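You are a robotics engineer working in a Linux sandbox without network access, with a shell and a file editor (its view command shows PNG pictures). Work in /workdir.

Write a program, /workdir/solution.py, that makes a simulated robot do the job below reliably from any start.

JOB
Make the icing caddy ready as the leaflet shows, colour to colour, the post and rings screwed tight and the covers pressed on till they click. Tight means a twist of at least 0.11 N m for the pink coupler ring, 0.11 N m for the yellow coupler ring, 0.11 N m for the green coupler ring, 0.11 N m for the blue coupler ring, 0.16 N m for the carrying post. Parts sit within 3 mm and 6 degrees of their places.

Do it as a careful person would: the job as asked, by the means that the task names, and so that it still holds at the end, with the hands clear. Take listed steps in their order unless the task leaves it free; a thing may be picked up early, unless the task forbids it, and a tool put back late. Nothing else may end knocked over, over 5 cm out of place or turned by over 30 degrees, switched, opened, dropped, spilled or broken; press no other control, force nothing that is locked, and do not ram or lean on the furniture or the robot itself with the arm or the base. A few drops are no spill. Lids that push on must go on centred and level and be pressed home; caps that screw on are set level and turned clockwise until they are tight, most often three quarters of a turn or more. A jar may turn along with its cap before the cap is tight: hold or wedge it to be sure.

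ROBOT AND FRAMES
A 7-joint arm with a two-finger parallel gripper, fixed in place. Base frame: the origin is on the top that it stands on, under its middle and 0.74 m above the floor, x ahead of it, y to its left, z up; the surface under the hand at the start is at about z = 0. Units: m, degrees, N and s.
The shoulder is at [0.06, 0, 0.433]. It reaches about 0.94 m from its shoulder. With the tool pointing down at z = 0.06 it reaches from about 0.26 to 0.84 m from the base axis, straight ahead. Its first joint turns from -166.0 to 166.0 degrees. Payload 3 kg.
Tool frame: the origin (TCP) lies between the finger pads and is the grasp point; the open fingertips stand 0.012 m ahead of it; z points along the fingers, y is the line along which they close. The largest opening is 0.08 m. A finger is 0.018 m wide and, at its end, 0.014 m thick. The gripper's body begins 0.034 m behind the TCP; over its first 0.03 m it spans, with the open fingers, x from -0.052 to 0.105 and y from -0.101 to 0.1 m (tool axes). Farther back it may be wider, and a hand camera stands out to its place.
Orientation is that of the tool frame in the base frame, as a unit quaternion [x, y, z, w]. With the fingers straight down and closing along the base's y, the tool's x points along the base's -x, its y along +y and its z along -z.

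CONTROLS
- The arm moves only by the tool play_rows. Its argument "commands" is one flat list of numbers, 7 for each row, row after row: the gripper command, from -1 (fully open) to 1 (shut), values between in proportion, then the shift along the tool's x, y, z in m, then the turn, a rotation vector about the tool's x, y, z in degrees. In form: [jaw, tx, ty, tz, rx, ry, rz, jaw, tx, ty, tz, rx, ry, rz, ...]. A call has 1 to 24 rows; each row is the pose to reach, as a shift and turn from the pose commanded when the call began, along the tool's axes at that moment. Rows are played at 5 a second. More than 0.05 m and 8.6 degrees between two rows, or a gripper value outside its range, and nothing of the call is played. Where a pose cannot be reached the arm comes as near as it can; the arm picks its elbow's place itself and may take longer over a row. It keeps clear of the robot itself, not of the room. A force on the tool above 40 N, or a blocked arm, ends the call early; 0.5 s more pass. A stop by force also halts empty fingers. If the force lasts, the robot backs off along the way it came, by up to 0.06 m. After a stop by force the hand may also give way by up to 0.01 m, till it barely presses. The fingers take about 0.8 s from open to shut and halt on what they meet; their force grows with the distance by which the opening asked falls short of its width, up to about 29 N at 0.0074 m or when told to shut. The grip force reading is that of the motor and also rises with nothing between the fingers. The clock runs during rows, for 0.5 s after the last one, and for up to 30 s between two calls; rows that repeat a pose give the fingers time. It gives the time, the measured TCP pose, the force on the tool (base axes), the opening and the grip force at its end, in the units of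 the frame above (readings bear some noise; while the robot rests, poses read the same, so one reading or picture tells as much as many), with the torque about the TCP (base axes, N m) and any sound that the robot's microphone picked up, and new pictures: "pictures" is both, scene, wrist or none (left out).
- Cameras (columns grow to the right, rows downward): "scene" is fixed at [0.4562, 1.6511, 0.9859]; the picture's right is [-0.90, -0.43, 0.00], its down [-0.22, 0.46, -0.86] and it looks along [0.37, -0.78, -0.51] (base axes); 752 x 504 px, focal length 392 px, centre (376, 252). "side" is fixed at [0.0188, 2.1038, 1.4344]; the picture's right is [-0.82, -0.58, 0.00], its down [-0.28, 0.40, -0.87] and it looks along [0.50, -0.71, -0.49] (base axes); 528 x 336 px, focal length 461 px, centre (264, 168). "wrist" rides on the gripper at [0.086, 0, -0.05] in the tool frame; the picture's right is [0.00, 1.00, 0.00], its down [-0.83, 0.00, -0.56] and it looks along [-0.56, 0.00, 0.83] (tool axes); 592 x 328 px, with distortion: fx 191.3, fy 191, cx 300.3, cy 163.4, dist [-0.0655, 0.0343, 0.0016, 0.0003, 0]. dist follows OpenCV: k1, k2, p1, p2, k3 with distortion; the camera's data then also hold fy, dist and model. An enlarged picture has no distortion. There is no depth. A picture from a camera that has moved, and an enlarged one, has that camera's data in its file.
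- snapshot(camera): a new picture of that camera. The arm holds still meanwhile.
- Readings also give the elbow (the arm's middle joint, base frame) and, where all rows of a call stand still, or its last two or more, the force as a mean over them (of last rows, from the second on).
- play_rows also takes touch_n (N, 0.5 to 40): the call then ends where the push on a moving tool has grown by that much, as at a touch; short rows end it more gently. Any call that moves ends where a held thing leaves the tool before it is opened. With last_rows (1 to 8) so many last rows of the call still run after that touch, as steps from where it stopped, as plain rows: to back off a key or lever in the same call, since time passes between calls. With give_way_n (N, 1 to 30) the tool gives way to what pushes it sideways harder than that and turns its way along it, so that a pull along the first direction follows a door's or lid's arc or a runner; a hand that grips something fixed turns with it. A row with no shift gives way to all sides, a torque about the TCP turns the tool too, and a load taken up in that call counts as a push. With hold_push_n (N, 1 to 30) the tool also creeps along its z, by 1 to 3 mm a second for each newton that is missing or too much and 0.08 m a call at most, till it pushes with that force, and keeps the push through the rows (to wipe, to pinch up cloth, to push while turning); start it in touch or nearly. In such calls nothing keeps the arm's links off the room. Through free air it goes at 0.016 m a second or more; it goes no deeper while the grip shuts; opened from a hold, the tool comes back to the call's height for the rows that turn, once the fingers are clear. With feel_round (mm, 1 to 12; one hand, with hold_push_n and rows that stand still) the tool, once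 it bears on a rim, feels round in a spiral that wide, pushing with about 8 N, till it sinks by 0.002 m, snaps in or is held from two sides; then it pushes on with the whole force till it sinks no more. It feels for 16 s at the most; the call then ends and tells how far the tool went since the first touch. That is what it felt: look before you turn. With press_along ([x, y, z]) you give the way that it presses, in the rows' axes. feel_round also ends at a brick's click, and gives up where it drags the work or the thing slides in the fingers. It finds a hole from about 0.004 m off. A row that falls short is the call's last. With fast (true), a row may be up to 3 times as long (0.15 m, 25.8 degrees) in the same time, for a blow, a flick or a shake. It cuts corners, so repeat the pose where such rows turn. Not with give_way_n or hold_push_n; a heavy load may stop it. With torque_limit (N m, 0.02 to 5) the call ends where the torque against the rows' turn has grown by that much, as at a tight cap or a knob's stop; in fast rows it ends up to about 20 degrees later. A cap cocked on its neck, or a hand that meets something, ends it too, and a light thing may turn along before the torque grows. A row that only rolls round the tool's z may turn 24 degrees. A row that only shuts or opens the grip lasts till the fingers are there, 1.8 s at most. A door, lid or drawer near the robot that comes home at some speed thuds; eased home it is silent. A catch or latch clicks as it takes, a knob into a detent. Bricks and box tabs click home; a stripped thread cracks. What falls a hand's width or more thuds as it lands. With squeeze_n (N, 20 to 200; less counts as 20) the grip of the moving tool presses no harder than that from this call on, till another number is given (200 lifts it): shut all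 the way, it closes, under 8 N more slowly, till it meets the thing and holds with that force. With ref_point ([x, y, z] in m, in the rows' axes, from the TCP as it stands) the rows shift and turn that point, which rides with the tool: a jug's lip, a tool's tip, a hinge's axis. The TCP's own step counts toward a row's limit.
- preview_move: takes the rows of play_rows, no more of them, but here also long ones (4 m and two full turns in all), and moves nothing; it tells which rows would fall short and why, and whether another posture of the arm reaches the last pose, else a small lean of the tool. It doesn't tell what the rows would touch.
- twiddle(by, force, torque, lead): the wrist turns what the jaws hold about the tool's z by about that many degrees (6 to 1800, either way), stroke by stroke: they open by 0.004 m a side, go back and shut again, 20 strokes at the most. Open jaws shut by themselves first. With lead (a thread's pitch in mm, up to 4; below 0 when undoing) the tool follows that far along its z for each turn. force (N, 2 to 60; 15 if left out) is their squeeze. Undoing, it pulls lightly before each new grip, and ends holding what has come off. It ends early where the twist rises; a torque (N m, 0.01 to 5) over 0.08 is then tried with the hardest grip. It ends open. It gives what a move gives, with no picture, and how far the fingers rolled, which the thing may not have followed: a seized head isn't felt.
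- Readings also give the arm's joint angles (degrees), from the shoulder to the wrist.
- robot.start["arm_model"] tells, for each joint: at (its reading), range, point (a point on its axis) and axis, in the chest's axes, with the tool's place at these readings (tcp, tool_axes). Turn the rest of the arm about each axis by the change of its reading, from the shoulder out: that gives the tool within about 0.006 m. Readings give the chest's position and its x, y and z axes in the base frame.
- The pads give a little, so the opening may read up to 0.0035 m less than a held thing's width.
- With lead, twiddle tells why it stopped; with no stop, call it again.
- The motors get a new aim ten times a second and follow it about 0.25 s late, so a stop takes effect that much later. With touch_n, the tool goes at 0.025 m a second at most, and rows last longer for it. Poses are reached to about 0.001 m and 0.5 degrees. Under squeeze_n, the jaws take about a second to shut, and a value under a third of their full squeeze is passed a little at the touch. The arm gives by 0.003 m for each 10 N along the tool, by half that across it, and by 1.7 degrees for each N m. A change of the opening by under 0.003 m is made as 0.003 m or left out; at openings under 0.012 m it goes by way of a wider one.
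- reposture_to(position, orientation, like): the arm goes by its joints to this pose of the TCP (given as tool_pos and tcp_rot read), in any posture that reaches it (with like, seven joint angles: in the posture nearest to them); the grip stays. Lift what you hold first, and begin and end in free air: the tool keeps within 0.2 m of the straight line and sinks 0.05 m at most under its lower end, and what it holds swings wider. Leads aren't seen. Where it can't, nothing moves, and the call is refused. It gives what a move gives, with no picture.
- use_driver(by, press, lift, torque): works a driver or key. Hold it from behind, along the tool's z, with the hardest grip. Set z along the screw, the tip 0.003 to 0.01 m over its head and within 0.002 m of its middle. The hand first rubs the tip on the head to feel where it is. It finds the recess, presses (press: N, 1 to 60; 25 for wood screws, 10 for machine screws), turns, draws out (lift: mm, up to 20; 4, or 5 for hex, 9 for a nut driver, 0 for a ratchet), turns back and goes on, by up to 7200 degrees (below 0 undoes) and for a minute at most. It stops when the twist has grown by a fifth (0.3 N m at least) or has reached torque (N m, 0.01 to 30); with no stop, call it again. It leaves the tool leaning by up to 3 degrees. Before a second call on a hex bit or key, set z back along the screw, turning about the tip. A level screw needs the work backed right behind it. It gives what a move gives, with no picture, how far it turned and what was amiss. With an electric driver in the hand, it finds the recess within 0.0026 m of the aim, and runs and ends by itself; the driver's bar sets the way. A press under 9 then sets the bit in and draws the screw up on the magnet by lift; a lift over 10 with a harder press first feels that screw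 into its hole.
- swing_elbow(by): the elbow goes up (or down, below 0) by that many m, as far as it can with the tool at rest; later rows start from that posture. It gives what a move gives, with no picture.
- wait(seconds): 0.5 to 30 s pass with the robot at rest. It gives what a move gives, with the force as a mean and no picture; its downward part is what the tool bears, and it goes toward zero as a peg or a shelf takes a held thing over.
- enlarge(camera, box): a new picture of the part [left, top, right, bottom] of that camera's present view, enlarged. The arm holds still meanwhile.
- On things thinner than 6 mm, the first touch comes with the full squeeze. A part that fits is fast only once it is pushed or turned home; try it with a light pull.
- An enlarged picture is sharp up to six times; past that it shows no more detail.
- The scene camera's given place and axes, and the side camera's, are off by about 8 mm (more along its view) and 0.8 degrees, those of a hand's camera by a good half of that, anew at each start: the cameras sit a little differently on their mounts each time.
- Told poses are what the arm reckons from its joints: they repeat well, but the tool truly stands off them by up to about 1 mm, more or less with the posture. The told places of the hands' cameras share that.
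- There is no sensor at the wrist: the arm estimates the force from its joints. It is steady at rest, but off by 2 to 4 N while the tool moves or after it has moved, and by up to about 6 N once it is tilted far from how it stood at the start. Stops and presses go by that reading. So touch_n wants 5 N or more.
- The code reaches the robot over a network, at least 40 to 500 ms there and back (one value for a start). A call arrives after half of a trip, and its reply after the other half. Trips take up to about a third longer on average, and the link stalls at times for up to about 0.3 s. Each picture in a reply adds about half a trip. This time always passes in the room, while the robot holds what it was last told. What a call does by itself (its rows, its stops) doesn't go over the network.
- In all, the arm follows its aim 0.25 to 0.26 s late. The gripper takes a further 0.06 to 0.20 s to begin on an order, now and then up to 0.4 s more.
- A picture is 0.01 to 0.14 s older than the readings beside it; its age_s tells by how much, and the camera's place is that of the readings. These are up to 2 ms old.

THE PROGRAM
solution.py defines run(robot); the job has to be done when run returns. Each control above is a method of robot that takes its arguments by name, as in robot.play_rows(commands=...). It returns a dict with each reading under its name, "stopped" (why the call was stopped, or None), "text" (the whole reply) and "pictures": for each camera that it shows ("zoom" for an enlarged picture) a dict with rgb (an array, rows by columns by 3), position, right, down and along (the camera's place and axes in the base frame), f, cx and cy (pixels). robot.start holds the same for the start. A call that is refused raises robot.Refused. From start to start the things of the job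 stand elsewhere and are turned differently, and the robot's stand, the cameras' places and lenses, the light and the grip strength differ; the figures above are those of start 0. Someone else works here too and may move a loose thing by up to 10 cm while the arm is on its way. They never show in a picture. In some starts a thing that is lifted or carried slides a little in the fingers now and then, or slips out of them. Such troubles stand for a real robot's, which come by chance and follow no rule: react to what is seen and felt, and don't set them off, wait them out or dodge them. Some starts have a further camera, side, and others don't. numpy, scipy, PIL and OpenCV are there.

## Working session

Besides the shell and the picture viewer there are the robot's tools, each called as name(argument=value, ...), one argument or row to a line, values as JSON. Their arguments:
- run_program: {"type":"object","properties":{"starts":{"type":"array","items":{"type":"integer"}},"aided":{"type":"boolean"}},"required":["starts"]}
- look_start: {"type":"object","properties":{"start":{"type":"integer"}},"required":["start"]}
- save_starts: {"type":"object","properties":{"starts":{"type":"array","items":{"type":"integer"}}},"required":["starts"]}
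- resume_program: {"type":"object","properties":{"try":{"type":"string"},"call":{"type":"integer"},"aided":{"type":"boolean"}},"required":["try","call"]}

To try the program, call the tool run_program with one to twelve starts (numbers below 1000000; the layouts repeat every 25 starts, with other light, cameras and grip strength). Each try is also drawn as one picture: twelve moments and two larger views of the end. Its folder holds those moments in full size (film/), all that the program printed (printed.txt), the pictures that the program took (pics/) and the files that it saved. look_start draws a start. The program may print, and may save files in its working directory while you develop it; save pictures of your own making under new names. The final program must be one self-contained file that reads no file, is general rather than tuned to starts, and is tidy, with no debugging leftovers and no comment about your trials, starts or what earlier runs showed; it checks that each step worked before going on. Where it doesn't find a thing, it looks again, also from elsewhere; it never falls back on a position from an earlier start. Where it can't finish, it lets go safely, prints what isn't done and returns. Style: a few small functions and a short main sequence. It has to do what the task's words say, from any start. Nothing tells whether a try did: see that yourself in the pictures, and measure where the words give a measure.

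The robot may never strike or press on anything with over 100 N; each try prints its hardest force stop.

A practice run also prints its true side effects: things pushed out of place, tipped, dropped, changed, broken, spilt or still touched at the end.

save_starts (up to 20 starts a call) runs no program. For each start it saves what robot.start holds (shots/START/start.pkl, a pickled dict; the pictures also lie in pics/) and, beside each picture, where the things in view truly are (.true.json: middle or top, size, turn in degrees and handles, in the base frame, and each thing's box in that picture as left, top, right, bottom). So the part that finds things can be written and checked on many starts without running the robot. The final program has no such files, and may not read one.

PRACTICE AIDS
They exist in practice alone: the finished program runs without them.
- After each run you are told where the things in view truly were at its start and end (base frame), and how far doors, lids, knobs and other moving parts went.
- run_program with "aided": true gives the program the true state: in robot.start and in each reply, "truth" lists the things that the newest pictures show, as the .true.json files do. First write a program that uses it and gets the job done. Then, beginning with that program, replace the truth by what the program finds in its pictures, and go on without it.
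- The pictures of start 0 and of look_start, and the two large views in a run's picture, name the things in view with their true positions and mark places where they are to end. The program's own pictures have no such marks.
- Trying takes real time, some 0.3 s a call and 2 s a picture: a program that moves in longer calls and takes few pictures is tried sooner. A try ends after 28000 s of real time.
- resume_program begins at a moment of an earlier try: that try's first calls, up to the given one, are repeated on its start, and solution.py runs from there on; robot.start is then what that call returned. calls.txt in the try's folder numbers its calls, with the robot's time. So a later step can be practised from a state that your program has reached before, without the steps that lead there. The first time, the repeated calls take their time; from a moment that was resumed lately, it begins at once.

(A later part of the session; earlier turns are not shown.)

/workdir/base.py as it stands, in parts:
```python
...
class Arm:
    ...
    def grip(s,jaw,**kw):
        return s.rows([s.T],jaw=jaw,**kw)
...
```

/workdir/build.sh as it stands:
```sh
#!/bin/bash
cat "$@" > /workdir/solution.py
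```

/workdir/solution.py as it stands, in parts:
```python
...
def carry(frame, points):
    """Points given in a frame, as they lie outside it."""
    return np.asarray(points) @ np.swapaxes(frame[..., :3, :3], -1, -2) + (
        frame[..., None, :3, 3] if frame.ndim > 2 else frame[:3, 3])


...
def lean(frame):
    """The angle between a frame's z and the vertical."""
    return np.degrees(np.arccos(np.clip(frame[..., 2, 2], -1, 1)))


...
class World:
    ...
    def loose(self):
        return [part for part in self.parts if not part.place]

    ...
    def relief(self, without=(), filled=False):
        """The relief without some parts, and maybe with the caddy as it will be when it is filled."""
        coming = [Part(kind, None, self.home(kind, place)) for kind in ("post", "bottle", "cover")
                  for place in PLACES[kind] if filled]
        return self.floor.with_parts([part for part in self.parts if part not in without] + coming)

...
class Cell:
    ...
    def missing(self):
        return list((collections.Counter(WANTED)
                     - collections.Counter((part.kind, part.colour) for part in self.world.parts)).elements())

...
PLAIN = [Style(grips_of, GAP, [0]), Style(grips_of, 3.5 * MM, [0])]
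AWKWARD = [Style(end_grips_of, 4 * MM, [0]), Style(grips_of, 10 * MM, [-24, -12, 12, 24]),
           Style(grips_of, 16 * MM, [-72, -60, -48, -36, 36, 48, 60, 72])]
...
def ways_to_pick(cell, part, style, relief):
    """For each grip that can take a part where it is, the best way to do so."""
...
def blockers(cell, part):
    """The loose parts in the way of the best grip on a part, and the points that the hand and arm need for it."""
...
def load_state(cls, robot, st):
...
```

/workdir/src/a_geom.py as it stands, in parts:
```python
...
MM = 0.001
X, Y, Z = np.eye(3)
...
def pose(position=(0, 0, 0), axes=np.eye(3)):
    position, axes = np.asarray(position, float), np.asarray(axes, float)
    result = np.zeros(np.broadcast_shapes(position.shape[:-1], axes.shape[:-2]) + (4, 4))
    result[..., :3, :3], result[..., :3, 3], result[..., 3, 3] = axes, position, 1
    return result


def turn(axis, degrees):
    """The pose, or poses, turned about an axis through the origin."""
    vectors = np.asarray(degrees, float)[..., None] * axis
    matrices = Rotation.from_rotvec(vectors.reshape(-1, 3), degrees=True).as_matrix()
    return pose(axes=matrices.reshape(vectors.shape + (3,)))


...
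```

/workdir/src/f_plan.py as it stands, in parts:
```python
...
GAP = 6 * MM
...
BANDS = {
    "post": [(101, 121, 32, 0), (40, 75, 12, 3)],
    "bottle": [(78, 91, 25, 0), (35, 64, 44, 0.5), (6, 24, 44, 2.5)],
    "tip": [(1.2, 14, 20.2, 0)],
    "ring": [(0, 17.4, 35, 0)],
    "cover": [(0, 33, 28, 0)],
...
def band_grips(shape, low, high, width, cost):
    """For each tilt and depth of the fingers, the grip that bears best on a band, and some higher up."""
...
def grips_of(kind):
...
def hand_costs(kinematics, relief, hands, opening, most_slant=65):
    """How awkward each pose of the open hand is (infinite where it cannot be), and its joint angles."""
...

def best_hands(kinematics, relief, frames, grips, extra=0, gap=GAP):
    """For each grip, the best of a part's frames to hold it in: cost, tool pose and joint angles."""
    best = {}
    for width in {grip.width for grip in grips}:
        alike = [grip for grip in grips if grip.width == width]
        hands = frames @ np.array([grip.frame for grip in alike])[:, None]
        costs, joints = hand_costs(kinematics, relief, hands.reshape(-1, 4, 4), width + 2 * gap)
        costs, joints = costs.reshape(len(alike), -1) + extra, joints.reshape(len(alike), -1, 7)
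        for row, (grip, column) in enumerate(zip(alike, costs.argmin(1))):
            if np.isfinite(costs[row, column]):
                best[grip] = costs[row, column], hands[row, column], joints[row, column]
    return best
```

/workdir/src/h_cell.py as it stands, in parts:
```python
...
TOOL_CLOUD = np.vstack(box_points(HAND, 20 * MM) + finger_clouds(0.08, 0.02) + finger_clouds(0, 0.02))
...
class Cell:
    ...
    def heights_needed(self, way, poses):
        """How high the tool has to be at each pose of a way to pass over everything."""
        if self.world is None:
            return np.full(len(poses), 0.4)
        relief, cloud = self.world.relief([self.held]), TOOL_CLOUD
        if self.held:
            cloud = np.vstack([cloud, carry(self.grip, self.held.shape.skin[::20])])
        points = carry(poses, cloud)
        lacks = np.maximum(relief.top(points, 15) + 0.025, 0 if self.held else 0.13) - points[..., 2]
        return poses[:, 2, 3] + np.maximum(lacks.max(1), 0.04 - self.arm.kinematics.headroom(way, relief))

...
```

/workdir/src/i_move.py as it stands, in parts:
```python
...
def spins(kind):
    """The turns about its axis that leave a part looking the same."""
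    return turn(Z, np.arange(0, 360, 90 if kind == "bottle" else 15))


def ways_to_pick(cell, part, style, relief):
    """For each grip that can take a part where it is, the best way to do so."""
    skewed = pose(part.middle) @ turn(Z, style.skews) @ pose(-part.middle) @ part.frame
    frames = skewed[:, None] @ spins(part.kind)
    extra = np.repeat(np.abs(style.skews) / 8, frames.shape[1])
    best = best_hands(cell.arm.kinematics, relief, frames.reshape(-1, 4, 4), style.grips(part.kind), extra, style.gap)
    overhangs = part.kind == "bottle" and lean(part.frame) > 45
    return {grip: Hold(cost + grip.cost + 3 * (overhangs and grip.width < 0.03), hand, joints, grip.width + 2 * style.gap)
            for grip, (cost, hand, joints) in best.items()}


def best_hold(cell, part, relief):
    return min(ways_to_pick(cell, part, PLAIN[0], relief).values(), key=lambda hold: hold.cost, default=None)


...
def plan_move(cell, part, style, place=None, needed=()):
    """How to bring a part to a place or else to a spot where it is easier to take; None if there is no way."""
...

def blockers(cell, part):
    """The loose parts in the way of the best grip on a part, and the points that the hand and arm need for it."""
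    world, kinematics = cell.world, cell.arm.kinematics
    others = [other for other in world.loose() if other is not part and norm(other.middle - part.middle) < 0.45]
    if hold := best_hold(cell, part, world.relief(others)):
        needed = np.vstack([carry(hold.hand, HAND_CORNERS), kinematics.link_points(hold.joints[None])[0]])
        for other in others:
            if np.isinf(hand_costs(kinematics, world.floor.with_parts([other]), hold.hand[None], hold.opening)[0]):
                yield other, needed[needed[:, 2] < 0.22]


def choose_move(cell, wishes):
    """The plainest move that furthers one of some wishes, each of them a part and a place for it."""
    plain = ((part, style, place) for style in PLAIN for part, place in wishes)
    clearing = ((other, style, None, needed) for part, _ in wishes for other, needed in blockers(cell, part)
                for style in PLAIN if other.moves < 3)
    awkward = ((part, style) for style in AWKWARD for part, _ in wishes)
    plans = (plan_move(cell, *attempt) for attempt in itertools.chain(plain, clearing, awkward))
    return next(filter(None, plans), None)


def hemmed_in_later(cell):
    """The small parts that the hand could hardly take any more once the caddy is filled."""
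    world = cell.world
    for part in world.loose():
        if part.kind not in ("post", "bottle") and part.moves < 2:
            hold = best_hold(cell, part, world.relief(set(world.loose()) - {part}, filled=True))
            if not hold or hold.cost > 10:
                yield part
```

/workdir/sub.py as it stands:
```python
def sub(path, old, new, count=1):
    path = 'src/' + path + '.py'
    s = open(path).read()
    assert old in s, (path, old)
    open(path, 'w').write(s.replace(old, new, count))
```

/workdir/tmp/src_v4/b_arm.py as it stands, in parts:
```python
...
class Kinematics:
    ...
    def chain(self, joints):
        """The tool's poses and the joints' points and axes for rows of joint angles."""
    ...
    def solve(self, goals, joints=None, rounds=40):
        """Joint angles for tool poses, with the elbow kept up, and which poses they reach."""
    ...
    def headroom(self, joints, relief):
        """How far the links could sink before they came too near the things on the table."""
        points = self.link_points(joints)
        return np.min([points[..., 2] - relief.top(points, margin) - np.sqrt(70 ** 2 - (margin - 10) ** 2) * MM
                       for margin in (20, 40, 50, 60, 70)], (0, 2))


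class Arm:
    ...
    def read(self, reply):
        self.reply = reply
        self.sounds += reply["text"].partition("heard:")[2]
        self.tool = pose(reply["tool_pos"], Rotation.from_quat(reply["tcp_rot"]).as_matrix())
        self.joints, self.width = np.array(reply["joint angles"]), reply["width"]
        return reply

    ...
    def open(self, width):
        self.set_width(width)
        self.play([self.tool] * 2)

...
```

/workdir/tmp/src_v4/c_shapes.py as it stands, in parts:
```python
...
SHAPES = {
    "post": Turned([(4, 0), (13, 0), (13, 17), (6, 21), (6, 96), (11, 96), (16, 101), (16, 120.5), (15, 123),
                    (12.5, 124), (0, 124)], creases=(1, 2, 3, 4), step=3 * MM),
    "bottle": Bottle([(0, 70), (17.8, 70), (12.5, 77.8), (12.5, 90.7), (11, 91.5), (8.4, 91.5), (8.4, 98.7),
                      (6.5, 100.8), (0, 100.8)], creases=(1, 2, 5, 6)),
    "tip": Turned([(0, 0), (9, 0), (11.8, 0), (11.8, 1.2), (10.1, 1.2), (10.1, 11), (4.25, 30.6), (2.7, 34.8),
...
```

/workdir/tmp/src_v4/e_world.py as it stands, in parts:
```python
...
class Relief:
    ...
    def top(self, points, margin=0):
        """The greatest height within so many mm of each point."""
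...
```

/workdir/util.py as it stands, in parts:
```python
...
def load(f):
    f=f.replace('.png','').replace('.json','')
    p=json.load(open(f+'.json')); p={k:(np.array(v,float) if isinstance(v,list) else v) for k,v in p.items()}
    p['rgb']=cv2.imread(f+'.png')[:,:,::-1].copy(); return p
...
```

View /workdir/tmp/a.png

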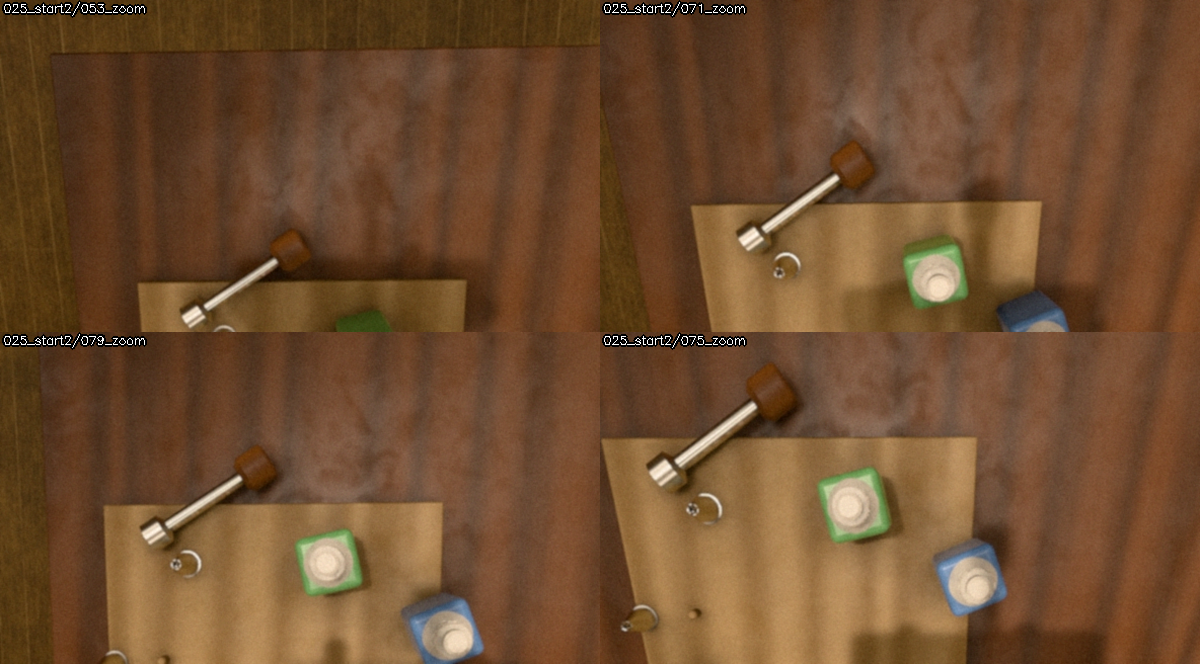

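```bash
cd /workdir; cat src/b_arm.py; cat > tmp/d1.py <<'E'
import sys,pickle; sys.path.insert(0,'.')
import solution
from solution import *
solution.dbg=lambda *a:print("   ",*a)
cell=load_state(Cell,None,pickle.load(open('runs/025_start2/state_0062.pkl','rb'))); W=cell.world
np.set_printoptions(precision=3,suppress=True)
print(cell.missing(), [str(b) for b in W.blanks])
post=[p for p in W.parts+W.blanks if p.kind=='post'][-1]
if post not in W.parts: W.parts.append(post)
cell.arm.kinematics.shunned=[]
print(post.frame, carry(post.frame,Z*0.112))
others=[p for p in W.loose() if p is not post]
for name,rel in (('all',W.relief()),('none',W.relief(others))):
  for st in PLAIN+AWKWARD:
    w=ways_to_pick(cell,post,st,rel)
    print(name,st.gap,len(w),sorted([(round(h.cost,1),g.tilt,round(g.width*1e3),round(180-lean(h.hand))) for g,h in w.items()])[:6])
print([str(b) for b,_ in blockers(cell,post)])
E
python3 tmp/d1.py
```

```text
# ---------------------------------------------------------------- the arm

class Kinematics:
    """The arm's joints, for judging beforehand which poses it reaches and how it then stands."""

    def __init__(self, start):
        model, chest = start["arm_model"], np.array(start["chest position"])
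        self.zero = np.array(model["at"])
        self.points, self.axes = np.array(model["point"]) + chest, unit(np.array(model["axis"]))
        self.tool = pose(model["tcp"] + chest, np.array(model["tool_axes"]).T)
        self.low, self.high = np.array(model["range"]).T + np.array([[2], [-2]])
        self.low[3] += 20
        self.shunned = []

    def chain(self, joints):
        """The tool's poses and the joints' points and axes for rows of joint angles."""
        frame, points, axes = pose(np.zeros((len(joints), 3))), [], []
        for point, axis, angle in zip(self.points, self.axes, (joints - self.zero).T):
            points.append(carry(frame, point[None])[:, 0])
            axes.append(frame[:, :3, :3] @ axis)
            frame = frame @ pose(point) @ turn(axis, angle) @ pose(-point)
        return frame @ self.tool, np.stack(points, 1), np.stack(axes, 1)

    def first_guess(self, goals):
        bearing = heading(goals[:, :3, 3] - 0.2 * goals[:, :3, 2])
        roll = wrap(bearing - heading(goals[:, :3, 1]) + 90 + 45) - 45
        joints = np.tile([0.0, 30, 0, 100, 0, 45, 0], (len(goals), 1))
        joints[:, 0], joints[:, 6] = bearing, roll
        return joints

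    def solve(self, goals, joints=None, rounds=40):
        """Joint angles for tool poses, with the elbow kept up, and which poses they reach."""
        joints = self.first_guess(goals) if joints is None else joints + np.zeros((len(goals), 7))
        for done in range(rounds):
            tool, points, axes = self.chain(joints)
            error = np.hstack([goals[:, :3, 3] - tool[:, :3, 3], 0.3 * np.radians(turn_between(tool, goals))])
            rates = np.concatenate([np.cross(axes, tool[:, None, :3, 3] - points), 0.3 * axes], 2)
            wish = np.radians(joints) * [0, 0, -0.3, 0, 0, 0, 0] * (done < rounds - 6)
            rest = error - np.einsum("njk,nj->nk", rates, wish)
            square = np.swapaxes(rates, 1, 2) @ rates + 3e-4 * np.eye(6)
            step = np.degrees(wish + (rates @ np.linalg.solve(square, rest[..., None]))[..., 0])
            step /= np.maximum(1, np.abs(step).max(1, keepdims=True) / 20)
            joints = np.clip(joints + step, self.low, self.high)
        return joints, norm(error) < 1 * MM

    def slack(self, joints):
        """How many degrees the joint nearest to its limit has left."""
        return np.minimum(joints - self.low, self.high - joints).min(-1)

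    def link_points(self, joints):
        """Points along the elbow, the bowed forearm and the wrist; the links lie within 55 mm of them."""
        _, points, axes = self.chain(joints)
        elbow, wrist, flange = points[:, 3], points[:, 5], points[:, 6]
        forearm = axes[:, 4] * ((elbow - wrist) * axes[:, 4]).sum(1, keepdims=True)
        bow = ((0, 0), (0, 0.045), (0, 0.09), (0.1, 0.085), (0.2, 0.08), (0.3, 0.065), (0.4, 0.05), (0.5, 0),
               (0.6, 0), (0.7, 0), (0.8, 0))
        return np.stack([wrist + share * forearm + aside * axes[:, 5] for share, aside in bow]
                        + [elbow + aside * axes[:, 3] - 0.014 * Z for aside in (-0.06, 0, 0.06)]
                        + [(elbow + wrist + 0.75 * forearm) / 2]
                        + [flange - back * axes[:, 6] for back in (0.1, 0.135)], 1)

    def headroom(self, joints, relief):
        """How far the links could sink before they came too near the things on the table."""
        points = self.link_points(joints)
        return np.min([points[..., 2] - relief.top(points, margin) - np.sqrt(70 ** 2 - (margin - 10) ** 2) * MM
                       for margin in (20, 40, 50, 60, 70)], (0, 2))


class Arm:
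    """Moves the tool to poses in the base frame and keeps the newest readings."""

    def __init__(self, robot):
        self.robot, self.kinematics = robot, Kinematics(robot.start)
        self.jaw, self.sounds = -1.0, ""
        self.read(robot.start)
        self.aim = self.tool

    def read(self, reply):
        self.reply = reply
        self.sounds += reply["text"].partition("heard:")[2]
        self.tool = pose(reply["tool_pos"], Rotation.from_quat(reply["tcp_rot"]).as_matrix())
        self.joints, self.width = np.array(reply["joint angles"]), reply["width"]
        return reply

    def play(self, poses, jaws=None, **options):
        """Plays tool poses as rows, over several calls if need be, until one is stopped."""
        jaws, self.aim = jaws or [self.jaw] * len(poses), poses[-1]
        for first in range(0, len(poses), 24):
            changes = inverse(self.tool) @ np.array(poses[first:first + 24])
            rows = np.column_stack([jaws[first:first + 24], changes[:, :3, 3], turn_between(np.eye(4), changes)])
            if self.read(self.robot.play_rows(commands=rows.ravel().tolist(), **options))["stopped"]:
                break
        return self.reply

    def move(self, goal, step=0.04, **options):
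        return self.play([*line_of_poses(self.tool, goal, step), goal, goal], **options)

    def lower(self, goal, beyond):
        """Comes down to a pose and a little beyond it, slowly at the end, till the hand feels a touch."""
        near, last = shifted(goal, Z * 4 * MM), shifted(goal, -Z * beyond)
        self.play([*line_of_poses(self.tool, near, 3 * MM), *line_of_poses(near, last, 1.2 * MM), last], touch_n=7)

    def reach(self, goal, step=0.04):
        """Goes straight to a pose through free air."""
        for _ in range(3):
            self.move(goal, step)
            self.check_free()
            if self.off(goal) < 3 * MM:
                return
        raise OutOfReach(f"the arm fell short of a pose ({self.reply['stopped']})")

    def check_free(self):
        if self.reply["stopped"] and "reach" not in self.reply["stopped"]:
            raise Trouble(f"the arm was stopped on its way ({self.reply['stopped']})")
        if norm(self.reply["ft_force"]) > 14:
            raise Trouble("the hand presses on something")

    def off(self, goal):
        return apart(self.tool, goal)

    def swing(self, goal, joints):
        """Goes by the joints to a high pose, in the given posture."""
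        orientation = Rotation.from_matrix(goal[:3, :3]).as_quat().tolist()
        try:
            self.read(self.robot.reposture_to(position=goal[:3, 3].tolist(), orientation=orientation, like=joints.tolist()))
        except self.robot.Refused as refusal:
            raise OutOfReach(f"the arm found no way to a pose ({refusal})") from None

    def take_posture(self, joints):
        """Brings the elbow to where a plan has it, or at least up, with the tool staying where it is."""
        try:
            self.swing(self.tool, self.kinematics.solve(self.tool[None], joints)[0][0])
        except OutOfReach:
            self.read(self.robot.swing_elbow(by=0.3))

    def set_width(self, width):
        """Sets the opening that the fingers take during the next rows."""
        self.jaw = float(np.clip(1 - width / 0.04, -1, 1))

    def open(self, width):
        self.set_width(width)
        self.play([self.tool] * 2)

    def shut(self):
        self.jaw = 1.0
        self.play([self.tool] * 2)

    def withdraw(self, width, rise=0.05):
        """Opens the fingers and rises."""
        self.set_width(width)
        goal = shifted(self.tool, Z * rise)
        self.play([self.tool, self.tool, *line_of_poses(self.tool, goal, 0.02), goal, goal])
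        self.check_free()
[] ['post', 'post', 'post']
[[ 0.023  0.977 -0.211  0.913]
 [ 0.11  -0.213 -0.971  0.057]
 [-0.994 -0.001 -0.112  0.029]
 [ 0.     0.     0.     1.   ]] [ 0.889 -0.051  0.017]
all 0.006 0 []
all 0.0035 0 []
all 0.004 0 []
all 0.01 0 []
all 0.016 0 []
none 0.006 0 []
none 0.0035 0 []
none 0.004 0 []
none 0.01 0 []
none 0.016 0 []
[]
```

```bash
cd /workdir; cat > tmp/d2.py <<'E'
exec(open('tmp/d1.py').read().split("for name,rel")[0])
K=cell.arm.kinematics; print(K.low,K.high, K.points[1])
rel=W.relief(others)
for l in (0,10,15,20,25,30,40,50):
    rs=np.arange(0.78,1.0,0.005)
    hands=pose(np.c_[rs,0*rs,0*rs+0.025])@turn(Y,-l)@turn(Y,180)@turn(Z,60)
    j,ok=K.solve(hands); print(l, rs[ok].max(), j[ok][-1].round(), K.headroom(j[ok][-1:],rel))
G=grips_of('post')
for skew in (0,24,-24,36,-36,48,-48,60,-60):
  for gap in (0.0035,0.01,0.016):
    fr=pose(post.middle)@turn(Z,skew)@pose(-post.middle)@post.frame@turn(Z,np.arange(0,360,5))
    b=best_hands(K,rel,fr,G,0,gap)
    if b: print(skew,gap,sorted([(round(c,1),g.tilt,round(g.width*1e3),round(180-lean(h))) for g,(c,h,j) in b.items()])[:4])
E
python3 tmp/d2.py
```

```text
[] ['post', 'post', 'post']
[[ 0.023  0.977 -0.211  0.913]
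 [ 0.11  -0.213 -0.971  0.057]
 [-0.994 -0.001 -0.112  0.029]
 [ 0.     0.     0.     1.   ]] [ 0.889 -0.051  0.017]
[-162.  -97. -162.   28. -162.  -31. -207.] [162.  97. 162. 172. 162. 177. 117.] [ 0.06  -0.     0.433]
0 0.8350000000000001 [ 0. 85.  0. 38. -0. 56. 60.] [0.036]
10 0.8650000000000001 [ 0. 88. -0. 37.  0. 46. 60.] [0.022]
15 0.8800000000000001 [ 0. 93. -0. 28.  0. 44. 60.] [-0.009]
20 0.8900000000000001 [ 0. 93. -0. 31.  0. 36. 60.] [-0.007]
25 0.8950000000000001 [ 0. 90. -0. 38.  0. 26. 60.] [0.01]
30 0.9050000000000001 [ 0. 96. -0. 31.  0. 24. 60.] [-0.019]
40 0.9100000000000001 [ 0. 97. -0. 34.  1.  9. 60.] [-0.025]
50 0.9000000000000001 [ 1. 95.  1. 43.  5. -8. 54.] [-0.02]
-36 0.016 [(np.float64(8.9), np.float64(67.5), 12, 29), (np.float64(9.1), np.float64(-67.5), 12, 29)]
```

```bash
cd /workdir; cat > tmp/d2.py <<'E'
exec(open('tmp/d1.py').read().split("for name,rel")[0])
K=cell.arm.kinematics
rel=W.relief(others)
G=[grip for *sizes, cost in BANDS['post'] for grip in band_grips(SHAPES['post'], *np.multiply(sizes, MM), cost)]
G=[g for g in G if 40<abs(g.tilt)<140]
print(len(G), sorted({round(carry(g.frame,Z*0.003)[2]*1e3) for g in G if g.width<0.02}))
for wd in (0.012,0.032):
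 for skew in (0,12,-12,24,-24,36,-36,48,-48,60,-60,72,-72):
  for gap in (0.006,0.01,0.016,0.024):
    gs=[g for g in G if abs(g.width-wd)<1e-4]; sp=np.arange(0,360,7.5)
    hands=((post.frame@turn(Z,sp))[None]@np.array([g.frame for g in gs])[:,None]).reshape(-1,4,4)
    p=carry(hands,Z[None]*0.006)[:,0]
    hands=pose(p)@turn(Z,skew)@pose(-p)@hands
    c,j=hand_costs(K,rel,hands,wd+2*gap)
    if np.isfinite(c.min()):
        i=c.argmin(); g=gs[i//len(sp)]
        print(wd,skew,gap,np.isfinite(c).sum(),round(c[i],1),g.tilt,round(g.cost,1),sp[i%len(sp)],round(180-lean(hands[i])),hands[i,:3,3],j[i].round(), K.headroom(j[i][None],rel))
E
python3 tmp/d2.py | tail -n +6
```

```text
172 [36, 37, 48, 50, 52, 53, 54, 55, 56, 57, 58, 59, 60, 61, 62, 63, 65, 67, 68]
0.012 -36 0.016 1 3.6 52.5 6.1 0.0 44 [ 0.897 -0.006  0.032] [-3. 92.  1. 35. 58. 34. 90.] [0.002]
0.012 -36 0.024 1 3.6 52.5 6.1 0.0 44 [ 0.897 -0.006  0.032] [-3. 92.  1. 35. 58. 34. 90.] [0.002]
0.012 -48 0.024 2 3.1 -67.5 6.5 180.0 29 [ 0.898 -0.003  0.033] [ -2.  91.   1.  34.  27.  33. -52.] [0.002]
0.032 36 0.01 5 2.4 -112.5 3.5 195.0 22 [ 0.886 -0.048  0.028] [  -2.   90.   -0.   36.  -14.   35. -102.] [0.012]
0.032 48 0.01 8 1.9 -112.5 3.5 195.0 22 [ 0.886 -0.048  0.028] [  -3.   87.   -0.   41.   -7.   30. -119.] [0.024]
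0.032 48 0.016 5 1.7 -120.0 3.3 195.0 27 [ 0.886 -0.047  0.028] [  -2.   86.   -1.   46.  -22.   24. -105.] [0.035]
0.032 48 0.024 2 2.6 -127.5 3.1 187.5 32 [ 0.887 -0.046  0.027] [ -1.  89.  -1.  38. -37.  34. -96.] [0.015]
0.032 60 0.016 5 1.5 -120.0 3.3 195.0 27 [ 0.886 -0.048  0.028] [  -3.   85.   -1.   50.  -11.   19. -126.] [0.041]
0.032 60 0.024 8 1.8 -127.5 3.1 187.5 32 [ 0.887 -0.046  0.027] [  -2.   86.   -2.   46.  -34.   23. -108.] [0.036]
0.032 -60 0.024 2 2.3 -67.5 3.5 172.5 30 [ 0.887 -0.055  0.027] [ -6.  89.   1.  39.  33.  32. -48.] [0.018]
```

```bash
cd /workdir; cat src/e_world.py; sed -n 1,200p src/a_geom.py | grep -n "^def \|^[A-Z]" 
```

```text
# ---------------------------------------------------------------- the table and what is on it

# The board's frame lies under the caddy's, on the table. Pegs are given as x, y, radius and top.
BOARD_X, BOARD_Y, BOARD_TOP = (-0.42, 0.42), (-0.187, 0.111), 0.014
PEGS = [(x, -0.124, 0.007, 0.018) for x in (-0.14, -0.085, -0.03, 0.025)] + [(-0.28, -0.135, 0.004, 0.03)]
STUD = (0, 0, 0.004, CADDY_TOP + 0.014)
LEAFLET_HALF, LEAFLET_DEPTH, LEAFLET_TOP = 0.21, 0.149, 0.257
LEAFLET_CORNERS = np.array([(-LEAFLET_HALF, 0, 0), (LEAFLET_HALF, 0, 0), (LEAFLET_HALF, LEAFLET_DEPTH, LEAFLET_TOP),
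                            (-LEAFLET_HALF, LEAFLET_DEPTH, LEAFLET_TOP)])
# The robot's own stand, in the base frame: the half sizes and the top of its plate, and its mast.
PLATE, MAST = np.array([0.185, 0.21, 0.1]), np.array([-0.13, 0.15])
SEARCH_X, SEARCH_Y, TILE = (-0.68, 0.66), (-0.22, 0.34), 0.04
MAP_CORNER, MAP_SIZE = np.array([-0.9, -0.4]), np.array([1700, 1000])


# For each kind of part: how high its foot ends above the caddy's top, how far above that it first
# meets what it goes on, and how far above that it rests before it is screwed or pressed home.
Seat = collections.namedtuple("Seat", "height entry rest")
SEATS = {"post": Seat(0, 16 * MM, 5 * MM), "bottle": Seat(-22 * MM, 22 * MM, 0), "tip": Seat(69.5 * MM, 9.5 * MM, 0),
         "ring": Seat(57.3 * MM, 47 * MM, 5 * MM), "cover": Seat(74.6 * MM, 30 * MM, 0.9 * MM)}
PLACES = {kind: ("middle",) if kind == "post" else COLOURS for kind in SEATS}


class Part:
    """A part of the kit. It has a place once it is on the caddy, and is done once it is fast there."""

    def __init__(self, kind, colour, frame):
        self.kind, self.colour, self.frame, self.shape = kind, colour, frame, SHAPES[kind]
        self.place, self.done, self.moves, self.doubtful = None, False, 0, kind in ("ring", "cover")

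    def __str__(self):
        return f"{self.colour} {self.kind}" if self.colour else self.kind

    @property
    def middle(self):
        return carry(self.frame, self.shape.middle)


class Relief:
    """The height of whatever stands on each square millimetre of the table."""

    def __init__(self, board, heights):
        self.board, self.heights, self.widened = board, heights, {0: heights}

    @staticmethod
    def bare(board, leaflet):
        """The relief of the board, the caddy, the leaflet and the robot's plate."""
        x, y = np.meshgrid(*[corner + np.arange(size) * MM for corner, size in zip(MAP_CORNER, MAP_SIZE)])
        points = carry(board, np.stack([x, y, 0 * x], -1))
        local = carry(inverse(leaflet), points)
        heights = (np.abs(local[..., 0]) < LEAFLET_HALF) * LEAFLET_TOP * np.maximum(
            0, 1 - np.abs(local[..., 1] / LEAFLET_DEPTH - 1))
        for (left, right), (front, back), top in ((BOARD_X, BOARD_Y, BOARD_TOP), (CADDY_X, CADDY_Y, CADDY_TOP)):
            heights[(x > left) & (x < right) & (y > front) & (y < back)] = top
        for peg_x, peg_y, radius, top in PEGS + [STUD]:
            heights[np.hypot(x - peg_x, y - peg_y) < radius] = top
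        return Relief(board, np.maximum(heights, PLATE[2] * (np.abs(points) < PLATE).all(-1)).astype(np.float32))

    def cells(self, points):
        local = (points[..., :2] - self.board[:2, 3]) @ self.board[:2, :2]
        cells = np.clip((local - MAP_CORNER) / MM + 0.5, 0, MAP_SIZE - 1).astype(np.int32)
        return cells[..., 1], cells[..., 0]

    def with_parts(self, parts):
        heights = self.heights.copy()
        for part in parts:
            points = carry(part.frame, part.shape.skin)
            np.maximum.at(heights, self.cells(points), points[:, 2].astype(np.float32))
        return Relief(self.board, heights)

    def top(self, points, margin=0):
        """The greatest height within so many mm of each point."""
        if margin not in self.widened:
            reached = max(done for done in self.widened if done < margin)
            heights = self.widened[reached]
            for step in np.diff([*range(reached, margin, 4), margin]):
                heights = cv2.dilate(heights, disc(step))
            self.widened[margin] = heights
        return self.widened[margin][self.cells(points)]

    def room(self, frames, cloud, margins, beneath):
        """The widest of some sideways margins, in mm, that a cloud of points keeps in each frame."""
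        room, left = np.zeros(len(frames)), np.arange(len(frames))
        points = carry(frames.astype(np.float32), cloud.astype(np.float32))
        for margin in margins:
            clear = (points[..., 2] - self.top(points, margin) > beneath).all(1)
            left, points = left[clear], points[clear]
            room[left] = margin
        return room


class World:
    """What is known of the table: the board, the caddy, the leaflet and the parts."""

    def __init__(self, caddy, leaflet, hue, pockets):
        self.caddy, self.leaflet, self.hue, self.pockets = caddy, leaflet, hue, pockets
        self.board = pose(caddy[:3, 3] * [1, 1, 0]) @ turn(Z, heading(caddy[:3, 0]))
        self.floor = Relief.bare(self.board, leaflet)
        self.parts, self.blanks = [], []

    def home(self, kind, place):
        """Where a kind of part ends at a place: on the stud, in a pocket or on the bottle there."""
        home = self.caddy @ pose([self.pockets.get(place, 0), 0, SEATS[kind].height])
        if kind != "bottle" and (bottle := self.placed("bottle", place)):
            home[:2, 3] = bottle.frame[:2, 3]
        return home

    def placed(self, kind, place):
        return next((part for part in self.parts if (part.kind, part.place) == (kind, place)), None)

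    def align(self, place, frame):
        """Moves all the parts at a place sideways to where one of them was seen."""
        for part in self.parts:
            if part.place == place:
                part.frame = shifted(part.frame, (frame - part.frame)[:3, 3] * [1, 1, 0])

    def loose(self):
        return [part for part in self.parts if not part.place]

    def forget(self, part):
        """Strikes off a part that is not where it was thought to be."""
        self.parts.remove(part)
        self.blanks.append(part)

    def relief(self, without=(), filled=False):
        """The relief without some parts, and maybe with the caddy as it will be when it is filled."""
        coming = [Part(kind, None, self.home(kind, place)) for kind in ("post", "bottle", "cover")
                  for place in PLACES[kind] if filled]
        return self.floor.with_parts([part for part in self.parts if part not in without] + coming)

    def fixtures(self, whole_caddy):
        """Clouds whose hulls cover the things that could be mistaken for parts."""
        caddy = np.vstack([rectangle(CADDY_X, CADDY_Y, z) for z in (BOARD_TOP, CADDY_TOP)])
        stand = carry(self.leaflet, np.vstack([LEAFLET_CORNERS, LEAFLET_CORNERS[:2] + 2 * LEAFLET_DEPTH * Y]))
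        pegs = [np.vstack([around(np.arange(0, 360, 30), radius, z) for z in (BOARD_TOP, top)]) + [x, y, 0]
                for x, y, radius, top in PEGS]
        return [stand] + [carry(self.board, cloud) for cloud in pegs + [caddy] * whole_caddy]

    def tiles(self):
        """The middles of the tiles in which to search, on the floor."""
        centres = carry(self.board, grid(np.arange(*SEARCH_X, TILE), np.arange(*SEARCH_Y, TILE), [0]))
        return centres + Z * self.floor.top(centres).clip(0, CADDY_TOP)[:, None]
3:Lengths are in metres and angles in degrees. A pose is a 4 x 4 matrix in the base frame. A part's
17:MM = 0.001
18:X, Y, Z = np.eye(3)
19:COLOURS = ("pink", "yellow", "green", "blue")
36:def norm(v):
40:def unit(v):
44:def pose(position=(0, 0, 0), axes=np.eye(3)):
51:def turn(axis, degrees):
58:def turn_between(first, second):
64:def apart(first, second):
69:def inverse(frame):
73:def carry(frame, points):
79:def shifted(frame, offset):
83:def heading(vector):
87:def lean(frame):
92:def wrap(angle, period=360):
96:def hand_down(yaw, tilt=0):
101:def spun_like(frame, like):
107:def line_of_poses(first, last, step, step_degrees=7.5):
115:def grid(*ranges):
119:def spaced(low, high, step):
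```

```bash
cd /workdir; cp -r src tmp/src_v5; cat > tmp/ed.py <<'E'
import sys; sys.path.insert(0,'.')
from sub import sub
sub('f_plan','''def best_hands(kinematics, relief, frames, grips, extra=0, gap=GAP):
    """For each grip, the best of a part's frames to hold it in: cost, tool pose and joint angles."""
''','''def best_hands(kinematics, relief, frames, grips, extra=0, gap=GAP, skews=0):
    """For each grip, the best of a part's frames to hold it in: cost, tool pose and joint angles."""
''')
sub('f_plan','''        hands = frames @ np.array([grip.frame for grip in alike])[:, None]
''','''        pads = frames @ np.array([grip.frame for grip in alike])[:, None] @ pose(Z * 6 * MM)
        hands = pose(pads[..., :3, 3], (turn(Z, skews) @ pads)[..., :3, :3]) @ pose(-Z * 6 * MM)
''')
sub('i_move','''    skewed = pose(part.middle) @ turn(Z, style.skews) @ pose(-part.middle) @ part.frame
    frames = skewed[:, None] @ spins(part.kind)
    extra = np.repeat(np.abs(style.skews) / 8, frames.shape[1])
    best = best_hands(cell.arm.kinematics, relief, frames.reshape(-1, 4, 4), style.grips(part.kind), extra, style.gap)
''','''    frames = np.tile(part.frame @ spins(part.kind), (len(style.skews), 1, 1))
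    skews = np.repeat(style.skews, len(spins(part.kind)))
    best = best_hands(cell.arm.kinematics, relief, frames, style.grips(part.kind), np.abs(skews) / 8, style.gap, skews)
''')
sub('i_move','''def best_hold(cell, part, relief):
    return min(ways_to_pick(cell, part, PLAIN[0], relief).values(), key=lambda hold: hold.cost, default=None)
''','''def best_hold(cell, part, styles, relief):
    """The best way to take a part in the first of some styles that has any, or None."""
    holds = next(filter(None, (ways_to_pick(cell, part, style, relief) for style in styles)), {})
    return min(holds.values(), key=lambda hold: hold.cost, default=None)
''')
sub('i_move','''def blockers(cell, part):''','''def blockers(cell, part, styles):''')
sub('i_move','''best_hold(cell, part, world.relief(others)):''','''best_hold(cell, part, styles, world.relief(others)):''')
sub('i_move','''best_hold(cell, part, world.relief(set''','''best_hold(cell, part, PLAIN[:1], world.relief(set''')
sub('i_move','''    plain = ((part, style, place) for style in PLAIN for part, place in wishes)
    clearing = ((other, style, None, needed) for part, _ in wishes for other, needed in blockers(cell, part)
                for style in PLAIN if other.moves < 3)
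    awkward = ((part, style) for style in AWKWARD for part, _ in wishes)
    plans = (plan_move(cell, *attempt) for attempt in itertools.chain(plain, clearing, awkward))
    return next(filter(None, plans), None)
''','''    def clearing(styles):
        return ((other, style, None, needed) for part, _ in wishes for other, needed in blockers(cell, part, styles)
                for style in PLAIN if other.moves < 3)

    plain = ((part, style, place) for style in PLAIN for part, place in wishes)
    awkward = ((part, style) for style in AWKWARD for part, _ in wishes)
    attempts = itertools.chain(plain, clearing(PLAIN), awkward, clearing(AWKWARD))
    return next(filter(None, (plan_move(cell, *attempt) for attempt in attempts)), None)
''')
sub('h_cell','''        relief, cloud = self.world.relief([self.held]), TOOL_CLOUD
        if self.held:
            cloud = np.vstack([cloud, carry(self.grip, self.held.shape.skin[::20])])
        points = carry(poses, cloud)
        lacks = np.maximum(relief.top(points, 15) + 0.025, 0 if self.held else 0.13) - points[..., 2]
''','''        relief, cloud, spare = self.world.relief([self.held]), TOOL_CLOUD, 0.025
        if self.held:
            cloud = np.vstack([cloud, carry(self.grip, self.held.shape.skin[::20])])
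            spare += self.held.shape.length * self.plan.grip.rough
        points = carry(poses, cloud)
        lacks = np.maximum(relief.top(points, 15) + spare, 0 if self.held else 0.13) - points[..., 2]
''')
E
python3 tmp/ed.py; sed -n 40,56p src/a_geom.py; ./build.sh src/[a-z]_*.py dev.py; cat dev.py; ls -la runs/025_start2/state_0041.pkl; python3 t4.py runs/025_start2/state_0048.pkl
```

```text
def unit(v):
    return v / np.maximum(norm(v), 1e-12)[..., None]


def pose(position=(0, 0, 0), axes=np.eye(3)):
    position, axes = np.asarray(position, float), np.asarray(axes, float)
    result = np.zeros(np.broadcast_shapes(position.shape[:-1], axes.shape[:-2]) + (4, 4))
    result[..., :3, :3], result[..., :3, 3], result[..., 3, 3] = axes, position, 1
    return result


def turn(axis, degrees):
    """The pose, or poses, turned about an axis through the origin."""
    vectors = np.asarray(degrees, float)[..., None] * axis
    matrices = Rotation.from_rotvec(vectors.reshape(-1, 3), degrees=True).as_matrix()
    return pose(axes=matrices.reshape(vectors.shape + (3,)))



# ---- development helpers
import pickle, time, base64, zlib
np.set_printoptions(precision=2, suppress=True, linewidth=200)
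_T0 = time.time()
def dbg(*a):
    with open('log.txt', 'a') as f:
        print('%6.0f' % (time.time() - _T0), *['%.3g' % x if isinstance(x, (float, np.floating)) else x for x in a], file=f)
class Logged:
    def __init__(self, robot):
        self._r, self.start, self.Refused, self.n = robot, robot.start, robot.Refused, 0
    def __getattr__(self, name):
        def call(**k):
            self.n += 1
            short = {a: b for a, b in k.items() if a not in ('commands', 'position', 'orientation', 'like', 'box', 'camera')}
            if 'commands' in k:
                c = np.array(k['commands']).reshape(-1, 7); short = f"{len(c)}r j{c[-1,0]:.2f} {(c[-1,1:4]*1e3).round(1)} {c[-1,4:].round(1)} {short or ''}"
            try: r = getattr(self._r, name)(**k)
            except self.Refused as e:
                dbg(f'#{self.n}', name, short, 'REFUSED', e); raise
            if name == 'enlarge': dbg(f'#{self.n} pic'); return r
            extra = [l for l in r['text'].split('\n') if not l.split(':')[0].strip() in ('clock','tool_pos','tcp_rot','ft_force','ft_torque','width','finger_force','joint angles','elbow','chest position','chest axes',"joints allow a turn about the tool's z of")]
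            dbg(f'#{self.n}', name[:4], short, '-> t%.1f' % r['clock'], (np.array(r['tool_pos'])*1e3).round(1), 'F', r['ft_force'], 'T', r['ft_torque'], 'w%.1f' % (r['width']*1e3), 'q', np.round(r['joint angles']).astype(int), ' | '.join(extra))
            return r
        return call
def _plain(p): return {k: v for k, v in p.__dict__.items() if k != 'shape'}
def save_state(cell, name, **more):
    w = cell.world
    if w is None or cell.robot is None: return
    a, p = cell.arm, cell.plan
    st = dict(kin=a.kinematics.__dict__, mount=cell.mount.__dict__, jaw=a.jaw, sounds=a.sounds, aim=a.aim, tool=a.tool, joints=a.joints, width=a.width, caddy=w.caddy, leaflet=w.leaflet, hue=w.hue, pockets=w.pockets, n=cell.robot.n,
              parts=[_plain(q) for q in w.parts], blanks=[_plain(q) for q in w.blanks], held=w.parts.index(cell.held) if cell.held else None, grip=cell.grip, more=more,
              plan=p and (p.cost, (p.grip.frame, p.grip.width, p.grip.tilt, p.grip.cost, p.grip.rough), tuple(p.pick), tuple(p.put), p.place))
    pickle.dump(st, open(f'state_{cell.robot.n:04d}.pkl', 'wb')); dbg('STATE', cell.robot.n)
def load_state(cls, robot, st):
    cell = cls.__new__(cls); cell.robot = robot
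    arm = cell.arm = Arm.__new__(Arm); arm.robot = robot; arm.kinematics = Kinematics.__new__(Kinematics); arm.kinematics.__dict__ = {'shunned': [], **st['kin']}
    arm.jaw, arm.sounds, arm.aim, arm.tool, arm.joints, arm.width = [st.get(k) for k in ('jaw', 'sounds', 'aim', 'tool', 'joints', 'width')]
    if robot is not None:
        robot.n = st['n']; arm.sounds = arm.sounds or ''
        arm.read(robot.start if 'tool_pos' in robot.start else robot.wait(seconds=0.5))
    cell.mount = Mount.__new__(Mount); cell.mount.__dict__ = st['mount']
    w = cell.world = World(st['caddy'], st['leaflet'], st['hue'], st.get('pockets', dict(zip(COLOURS, POCKETS))))
    for name in ('parts', 'blanks'):
        for d in st.get(name, []):
            p = Part(d['kind'], d['colour'], d['frame']); p.__dict__.update(d); getattr(w, name).append(p)
    cell.held = None if st['held'] is None else w.parts[st['held']]; cell.grip = st['grip']; p = st.get('plan')
    cell.plan = p and Plan(p[0], cell.held, Grip(*p[1]), Hold(*p[2]), Hold(*p[3]), p[4])
    return cell
STATE = None
def resumed(robot):
    if STATE is None: return Cell(robot)
    cell = load_state(Cell, robot, STATE)
    if STATE['more'].get('upset'): recover(cell)
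    return cell
-rw-r--r-- 1 agent agent 5843 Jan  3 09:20 runs/025_start2/state_0041.pkl
runs/025_start2/state_0048.pkl [('post', None)]
  STUCK ('post', ['middle']) [('post', array([ 0.9 , -0.  ,  0.02]), np.float64(95.91073145168465)), ('post', array([ 0.9 , -0.  ,  0.02]), np.float64(96.43666043556755))]
```

```bash
cd /workdir; python3 - <<'E'
import pickle
for n in (41,62):
    s=pickle.load(open(f'runs/025_start2/state_00{n}.pkl','rb'))
    if not any(p['kind']=='post' for p in s['parts']): s['parts'].append(s['blanks'][-1])
    s['blanks']=[]; s['more']={}; s['kin']['shunned']=[]
    pickle.dump(s,open(f'tmp/s2_{n}.pkl','wb'))
E
python3 t4.py tmp/s2_41.pkl tmp/s2_62.pkl
```

```text
tmp/s2_41.pkl []
  green bottle  r0.79 lean   0 -> None   cost  1.2 tilt    0 w 25/37 pick lean  0 put lean  0/  0 19.0s
  post          r0.90 lean  96 -> None   cost 11.6 tilt -120 w 60/64 pick lean 27 put lean 27/ 96 7.0s
  post          r0.68 lean  88 -> middle cost  9.7 tilt   60 w 32/44 pick lean 32 put lean 60/  0 6.5s
  pink cover    r0.82 lean  90 -> pink   cost  9.2 tilt   60 w 28/40 pick lean 30 put lean 60/  0 1.5s
  green cover   r0.78 lean  90 -> green  cost  5.9 tilt   52 w 28/40 pick lean 37 put lean 52/  0 0.4s
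  yellow cover  r0.50 lean  90 -> yellow cost  6.0 tilt   45 w 28/40 pick lean 45 put lean 45/  0 0.4s
  all placed in 19 moves
tmp/s2_62.pkl []
  green bottle  r0.79 lean   0 -> None   cost  1.2 tilt    0 w 25/37 pick lean  0 put lean  0/  0 11.5s
  post          r0.90 lean  96 -> None   cost 14.0 tilt -105 w 60/64 pick lean 20 put lean 20/ 96 6.8s
  post          r0.68 lean  88 -> None   cost  7.5 tilt -112 w 12/24 pick lean 28 put lean 24/ 88 5.9s
  pink cover    r0.82 lean  90 -> pink   cost  9.2 tilt   60 w 28/40 pick lean 30 put lean 60/  0 1.3s
  green cover   r0.78 lean  90 -> green  cost  5.9 tilt   52 w 28/40 pick lean 37 put lean 52/  0 0.4s
  yellow cover  r0.50 lean  90 -> yellow cost  6.0 tilt   45 w 28/40 pick lean 45 put lean 45/  0 0.4s
  all placed in 20 moves
```

```bash
cd /workdir; cat sl.sh f.sh; cat runs/025_start11/printed.txt | cut -c1-250; grep -n "TROUBLE\|PLAN" runs/025_start11/log.txt | cut -c1-170
```

```text
#!/bin/bash
# short log: sl.sh RUN  (only what is unusual)
d=$(ls -d runs/$1* | head -1); echo "== $d"
python3 - $d/log.txt <<'PY'
import sys,re
L=open(sys.argv[1]).read().split('\n'); last=''
for l in L:
    t=l.split()
    if len(t)<2: continue
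    k=t[1]; s=None
    num=lambda x:[float(v) for v in re.findall(r'-?\d+\.?\d*(?:e-?\+?\d+)?',x)]
    if k.startswith('#'):
        last=k
        l=re.sub(r'stops so far: \d+(, the hardest at \d+ N)?|mean force: \[[^]]*\]|; the commanded pose.*| T \[[^]]*\]','',l)
        if re.search('leant|blocked|passed its limit|REFUSED|left the tool|thud|crack|felt|short',l): s=l
    elif k=='TROUBLE': s=l[:110]
    elif k in('found','refit','grip','seated','support','caddy'):
        q,e=num(l[7:])[:2]
        if q<0.5: s=l
        if k=='grip' and max(map(abs,num(l[7:])[2:8]))>5: s=l
    elif k=='PLAN':
        if 'None' in l or num(l[7:])[0]>5: s=l
    elif k=='felt': s=l
    elif k=='twist' and not 0.2<num(l[7:])[0]<0.5: s=l
    elif k=='touch' and abs(num(l[7:])[2])>2.5: s=l
    if s: print(last if not k.startswith('#') else '',re.sub(r' +',' ',s)[:200])
print('real time',L[-2].split()[0])
PY
#!/bin/bash
# f.sh RUN from to width : log between two calls
sed -n "/ #$2 /,/ #$3 /p" runs/$1/log.txt | sed -E 's/ T \[[^]]*\]//; s/ +/ /g; s/mean force: \[[^]]*\]//; s/stops so far: [0-9]+//; s/; the commanded pose.*//' | cut -c1-${4:-170}
Trouble: the arm was stopped on its way (stopped in row 6: the arm was blocked (arm near the robot's body); the commanded pose is now the measured one)
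Trouble: the arm fell short of a pose (None)
Trouble: the arm fell short of a pose (None)
Trouble: things lie otherwise than was planned for
The caddy is ready.
64:   159 PLAN green cover None 5.56 90 0.039 0.043 [0.16 0.27 0.03] 90
72:   188 PLAN green cover None 5.57 90 0.039 0.043 [0.16 0.27 0.03] 90
94:   231 PLAN post None 4.25 -97.5 0.032 0.044 [0.78 0.36 0.02] 81.5
115:   277 PLAN post middle 3.62 60 0.032 0.044 [-0.14  0.46  0.01] 88.3
171:   469 PLAN green bottle None 5.94 -112 0.044 0.056 [0.86 0.27 0.02] 90
189:   505 PLAN green bottle green 5.81 45 0.044 0.056 [-0.14  0.46  0.02] 90
192:   511 TROUBLE the arm was stopped on its way (stopped in row 6: the arm was blocked (arm near the robot's body); the commanded pose is now the measured one)
203:   522 PLAN green bottle green 5.81 45 0.044 0.056 [-0.14  0.46  0.02] 90
220:   551 TROUBLE the arm fell short of a pose (None)
238:   587 PLAN green bottle green 7.81 45 0.044 0.056 [-0.14  0.46  0.02] 90
255:   620 TROUBLE the arm fell short of a pose (None)
273:   661 PLAN green bottle None 4.57 52.5 0.044 0.056 [-0.14  0.46  0.02] 90
293:   698 PLAN yellow bottle yellow 1.92 -7.5 0.025 0.037 [0.49 0.27 0.06] 0.00837
319:   748 PLAN blue bottle blue 1.64 0 0.025 0.037 [0.61 0.36 0.06] 0.000737
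341:   792 PLAN pink bottle pink 2.19 15 0.025 0.037 [0.71 0.49 0.06] 0.00672
364:   843 PLAN green bottle green 2.08 -7.5 0.025 0.037 [-0.14  0.46  0.05] 0
387:   881 PLAN tip pink 2.48 15 0.0202 0.0322 [0.4  0.45 0.03] 0.0018
410:   921 PLAN tip yellow 1.39 0 0.0202 0.0322 [0.55 0.52 0.03] 0.00118
432:   954 PLAN tip green 1.42 0 0.0202 0.0322 [0.14 0.46 0.03] 0.00223
456:   995 PLAN tip blue 1.95 0 0.0202 0.0322 [0.63 0.47 0.03] 0.000264
480:  1037 PLAN green ring green 1.03 0 0.035 0.047 [0.34 0.5  0.02] 0.00219
548:  1245 PLAN blue ring blue 2.56 0 0.035 0.047 [0.24 0.25 0.02] 0.00261
595:  1402 PLAN yellow ring yellow 5.39 30 0.035 0.047 [0.09 0.26 0.02] 0.000714
664:  1626 PLAN pink ring pink 1.01 0 0.035 0.047 [-0.03  0.48  0.02] 0.00368
714:  1782 PLAN blue cover blue 3.45 52.5 0.028 0.04 [0.4  0.51 0.03] 90
721:  1792 PLAN blue cover blue 3.45 52.5 0.028 0.04 [0.4  0.51 0.03] 90
756:  1846 PLAN green cover green 6.62 45 0.028 0.04 [0.23 0.49 0.03] 90
762:  1854 PLAN green cover None 2.28 -97.5 0.028 0.04 [0.23 0.49 0.03] 90
779:  1885 PLAN green cover green 6.48 -45 0.028 0.04 [0.23 0.5  0.03] 90
784:  1891 TROUBLE things lie otherwise than was planned for
795:  1905 PLAN green cover green 6.62 45 0.028 0.04 [0.23 0.5  0.03] 90
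831:  1975 PLAN yellow cover yellow 3.13 45 0.028 0.04 [0.09 0.52 0.03] 86
838:  1984 PLAN yellow cover yellow 3.26 45 0.028 0.04 [0.09 0.52 0.03] 89
872:  2044 PLAN pink cover pink 5.73 -60 0.028 0.04 [0.03 0.51 0.03] 90
879:  2052 PLAN pink cover pink 5.17 -60 0.028 0.04 [0.03 0.51 0.03] 87.9
```

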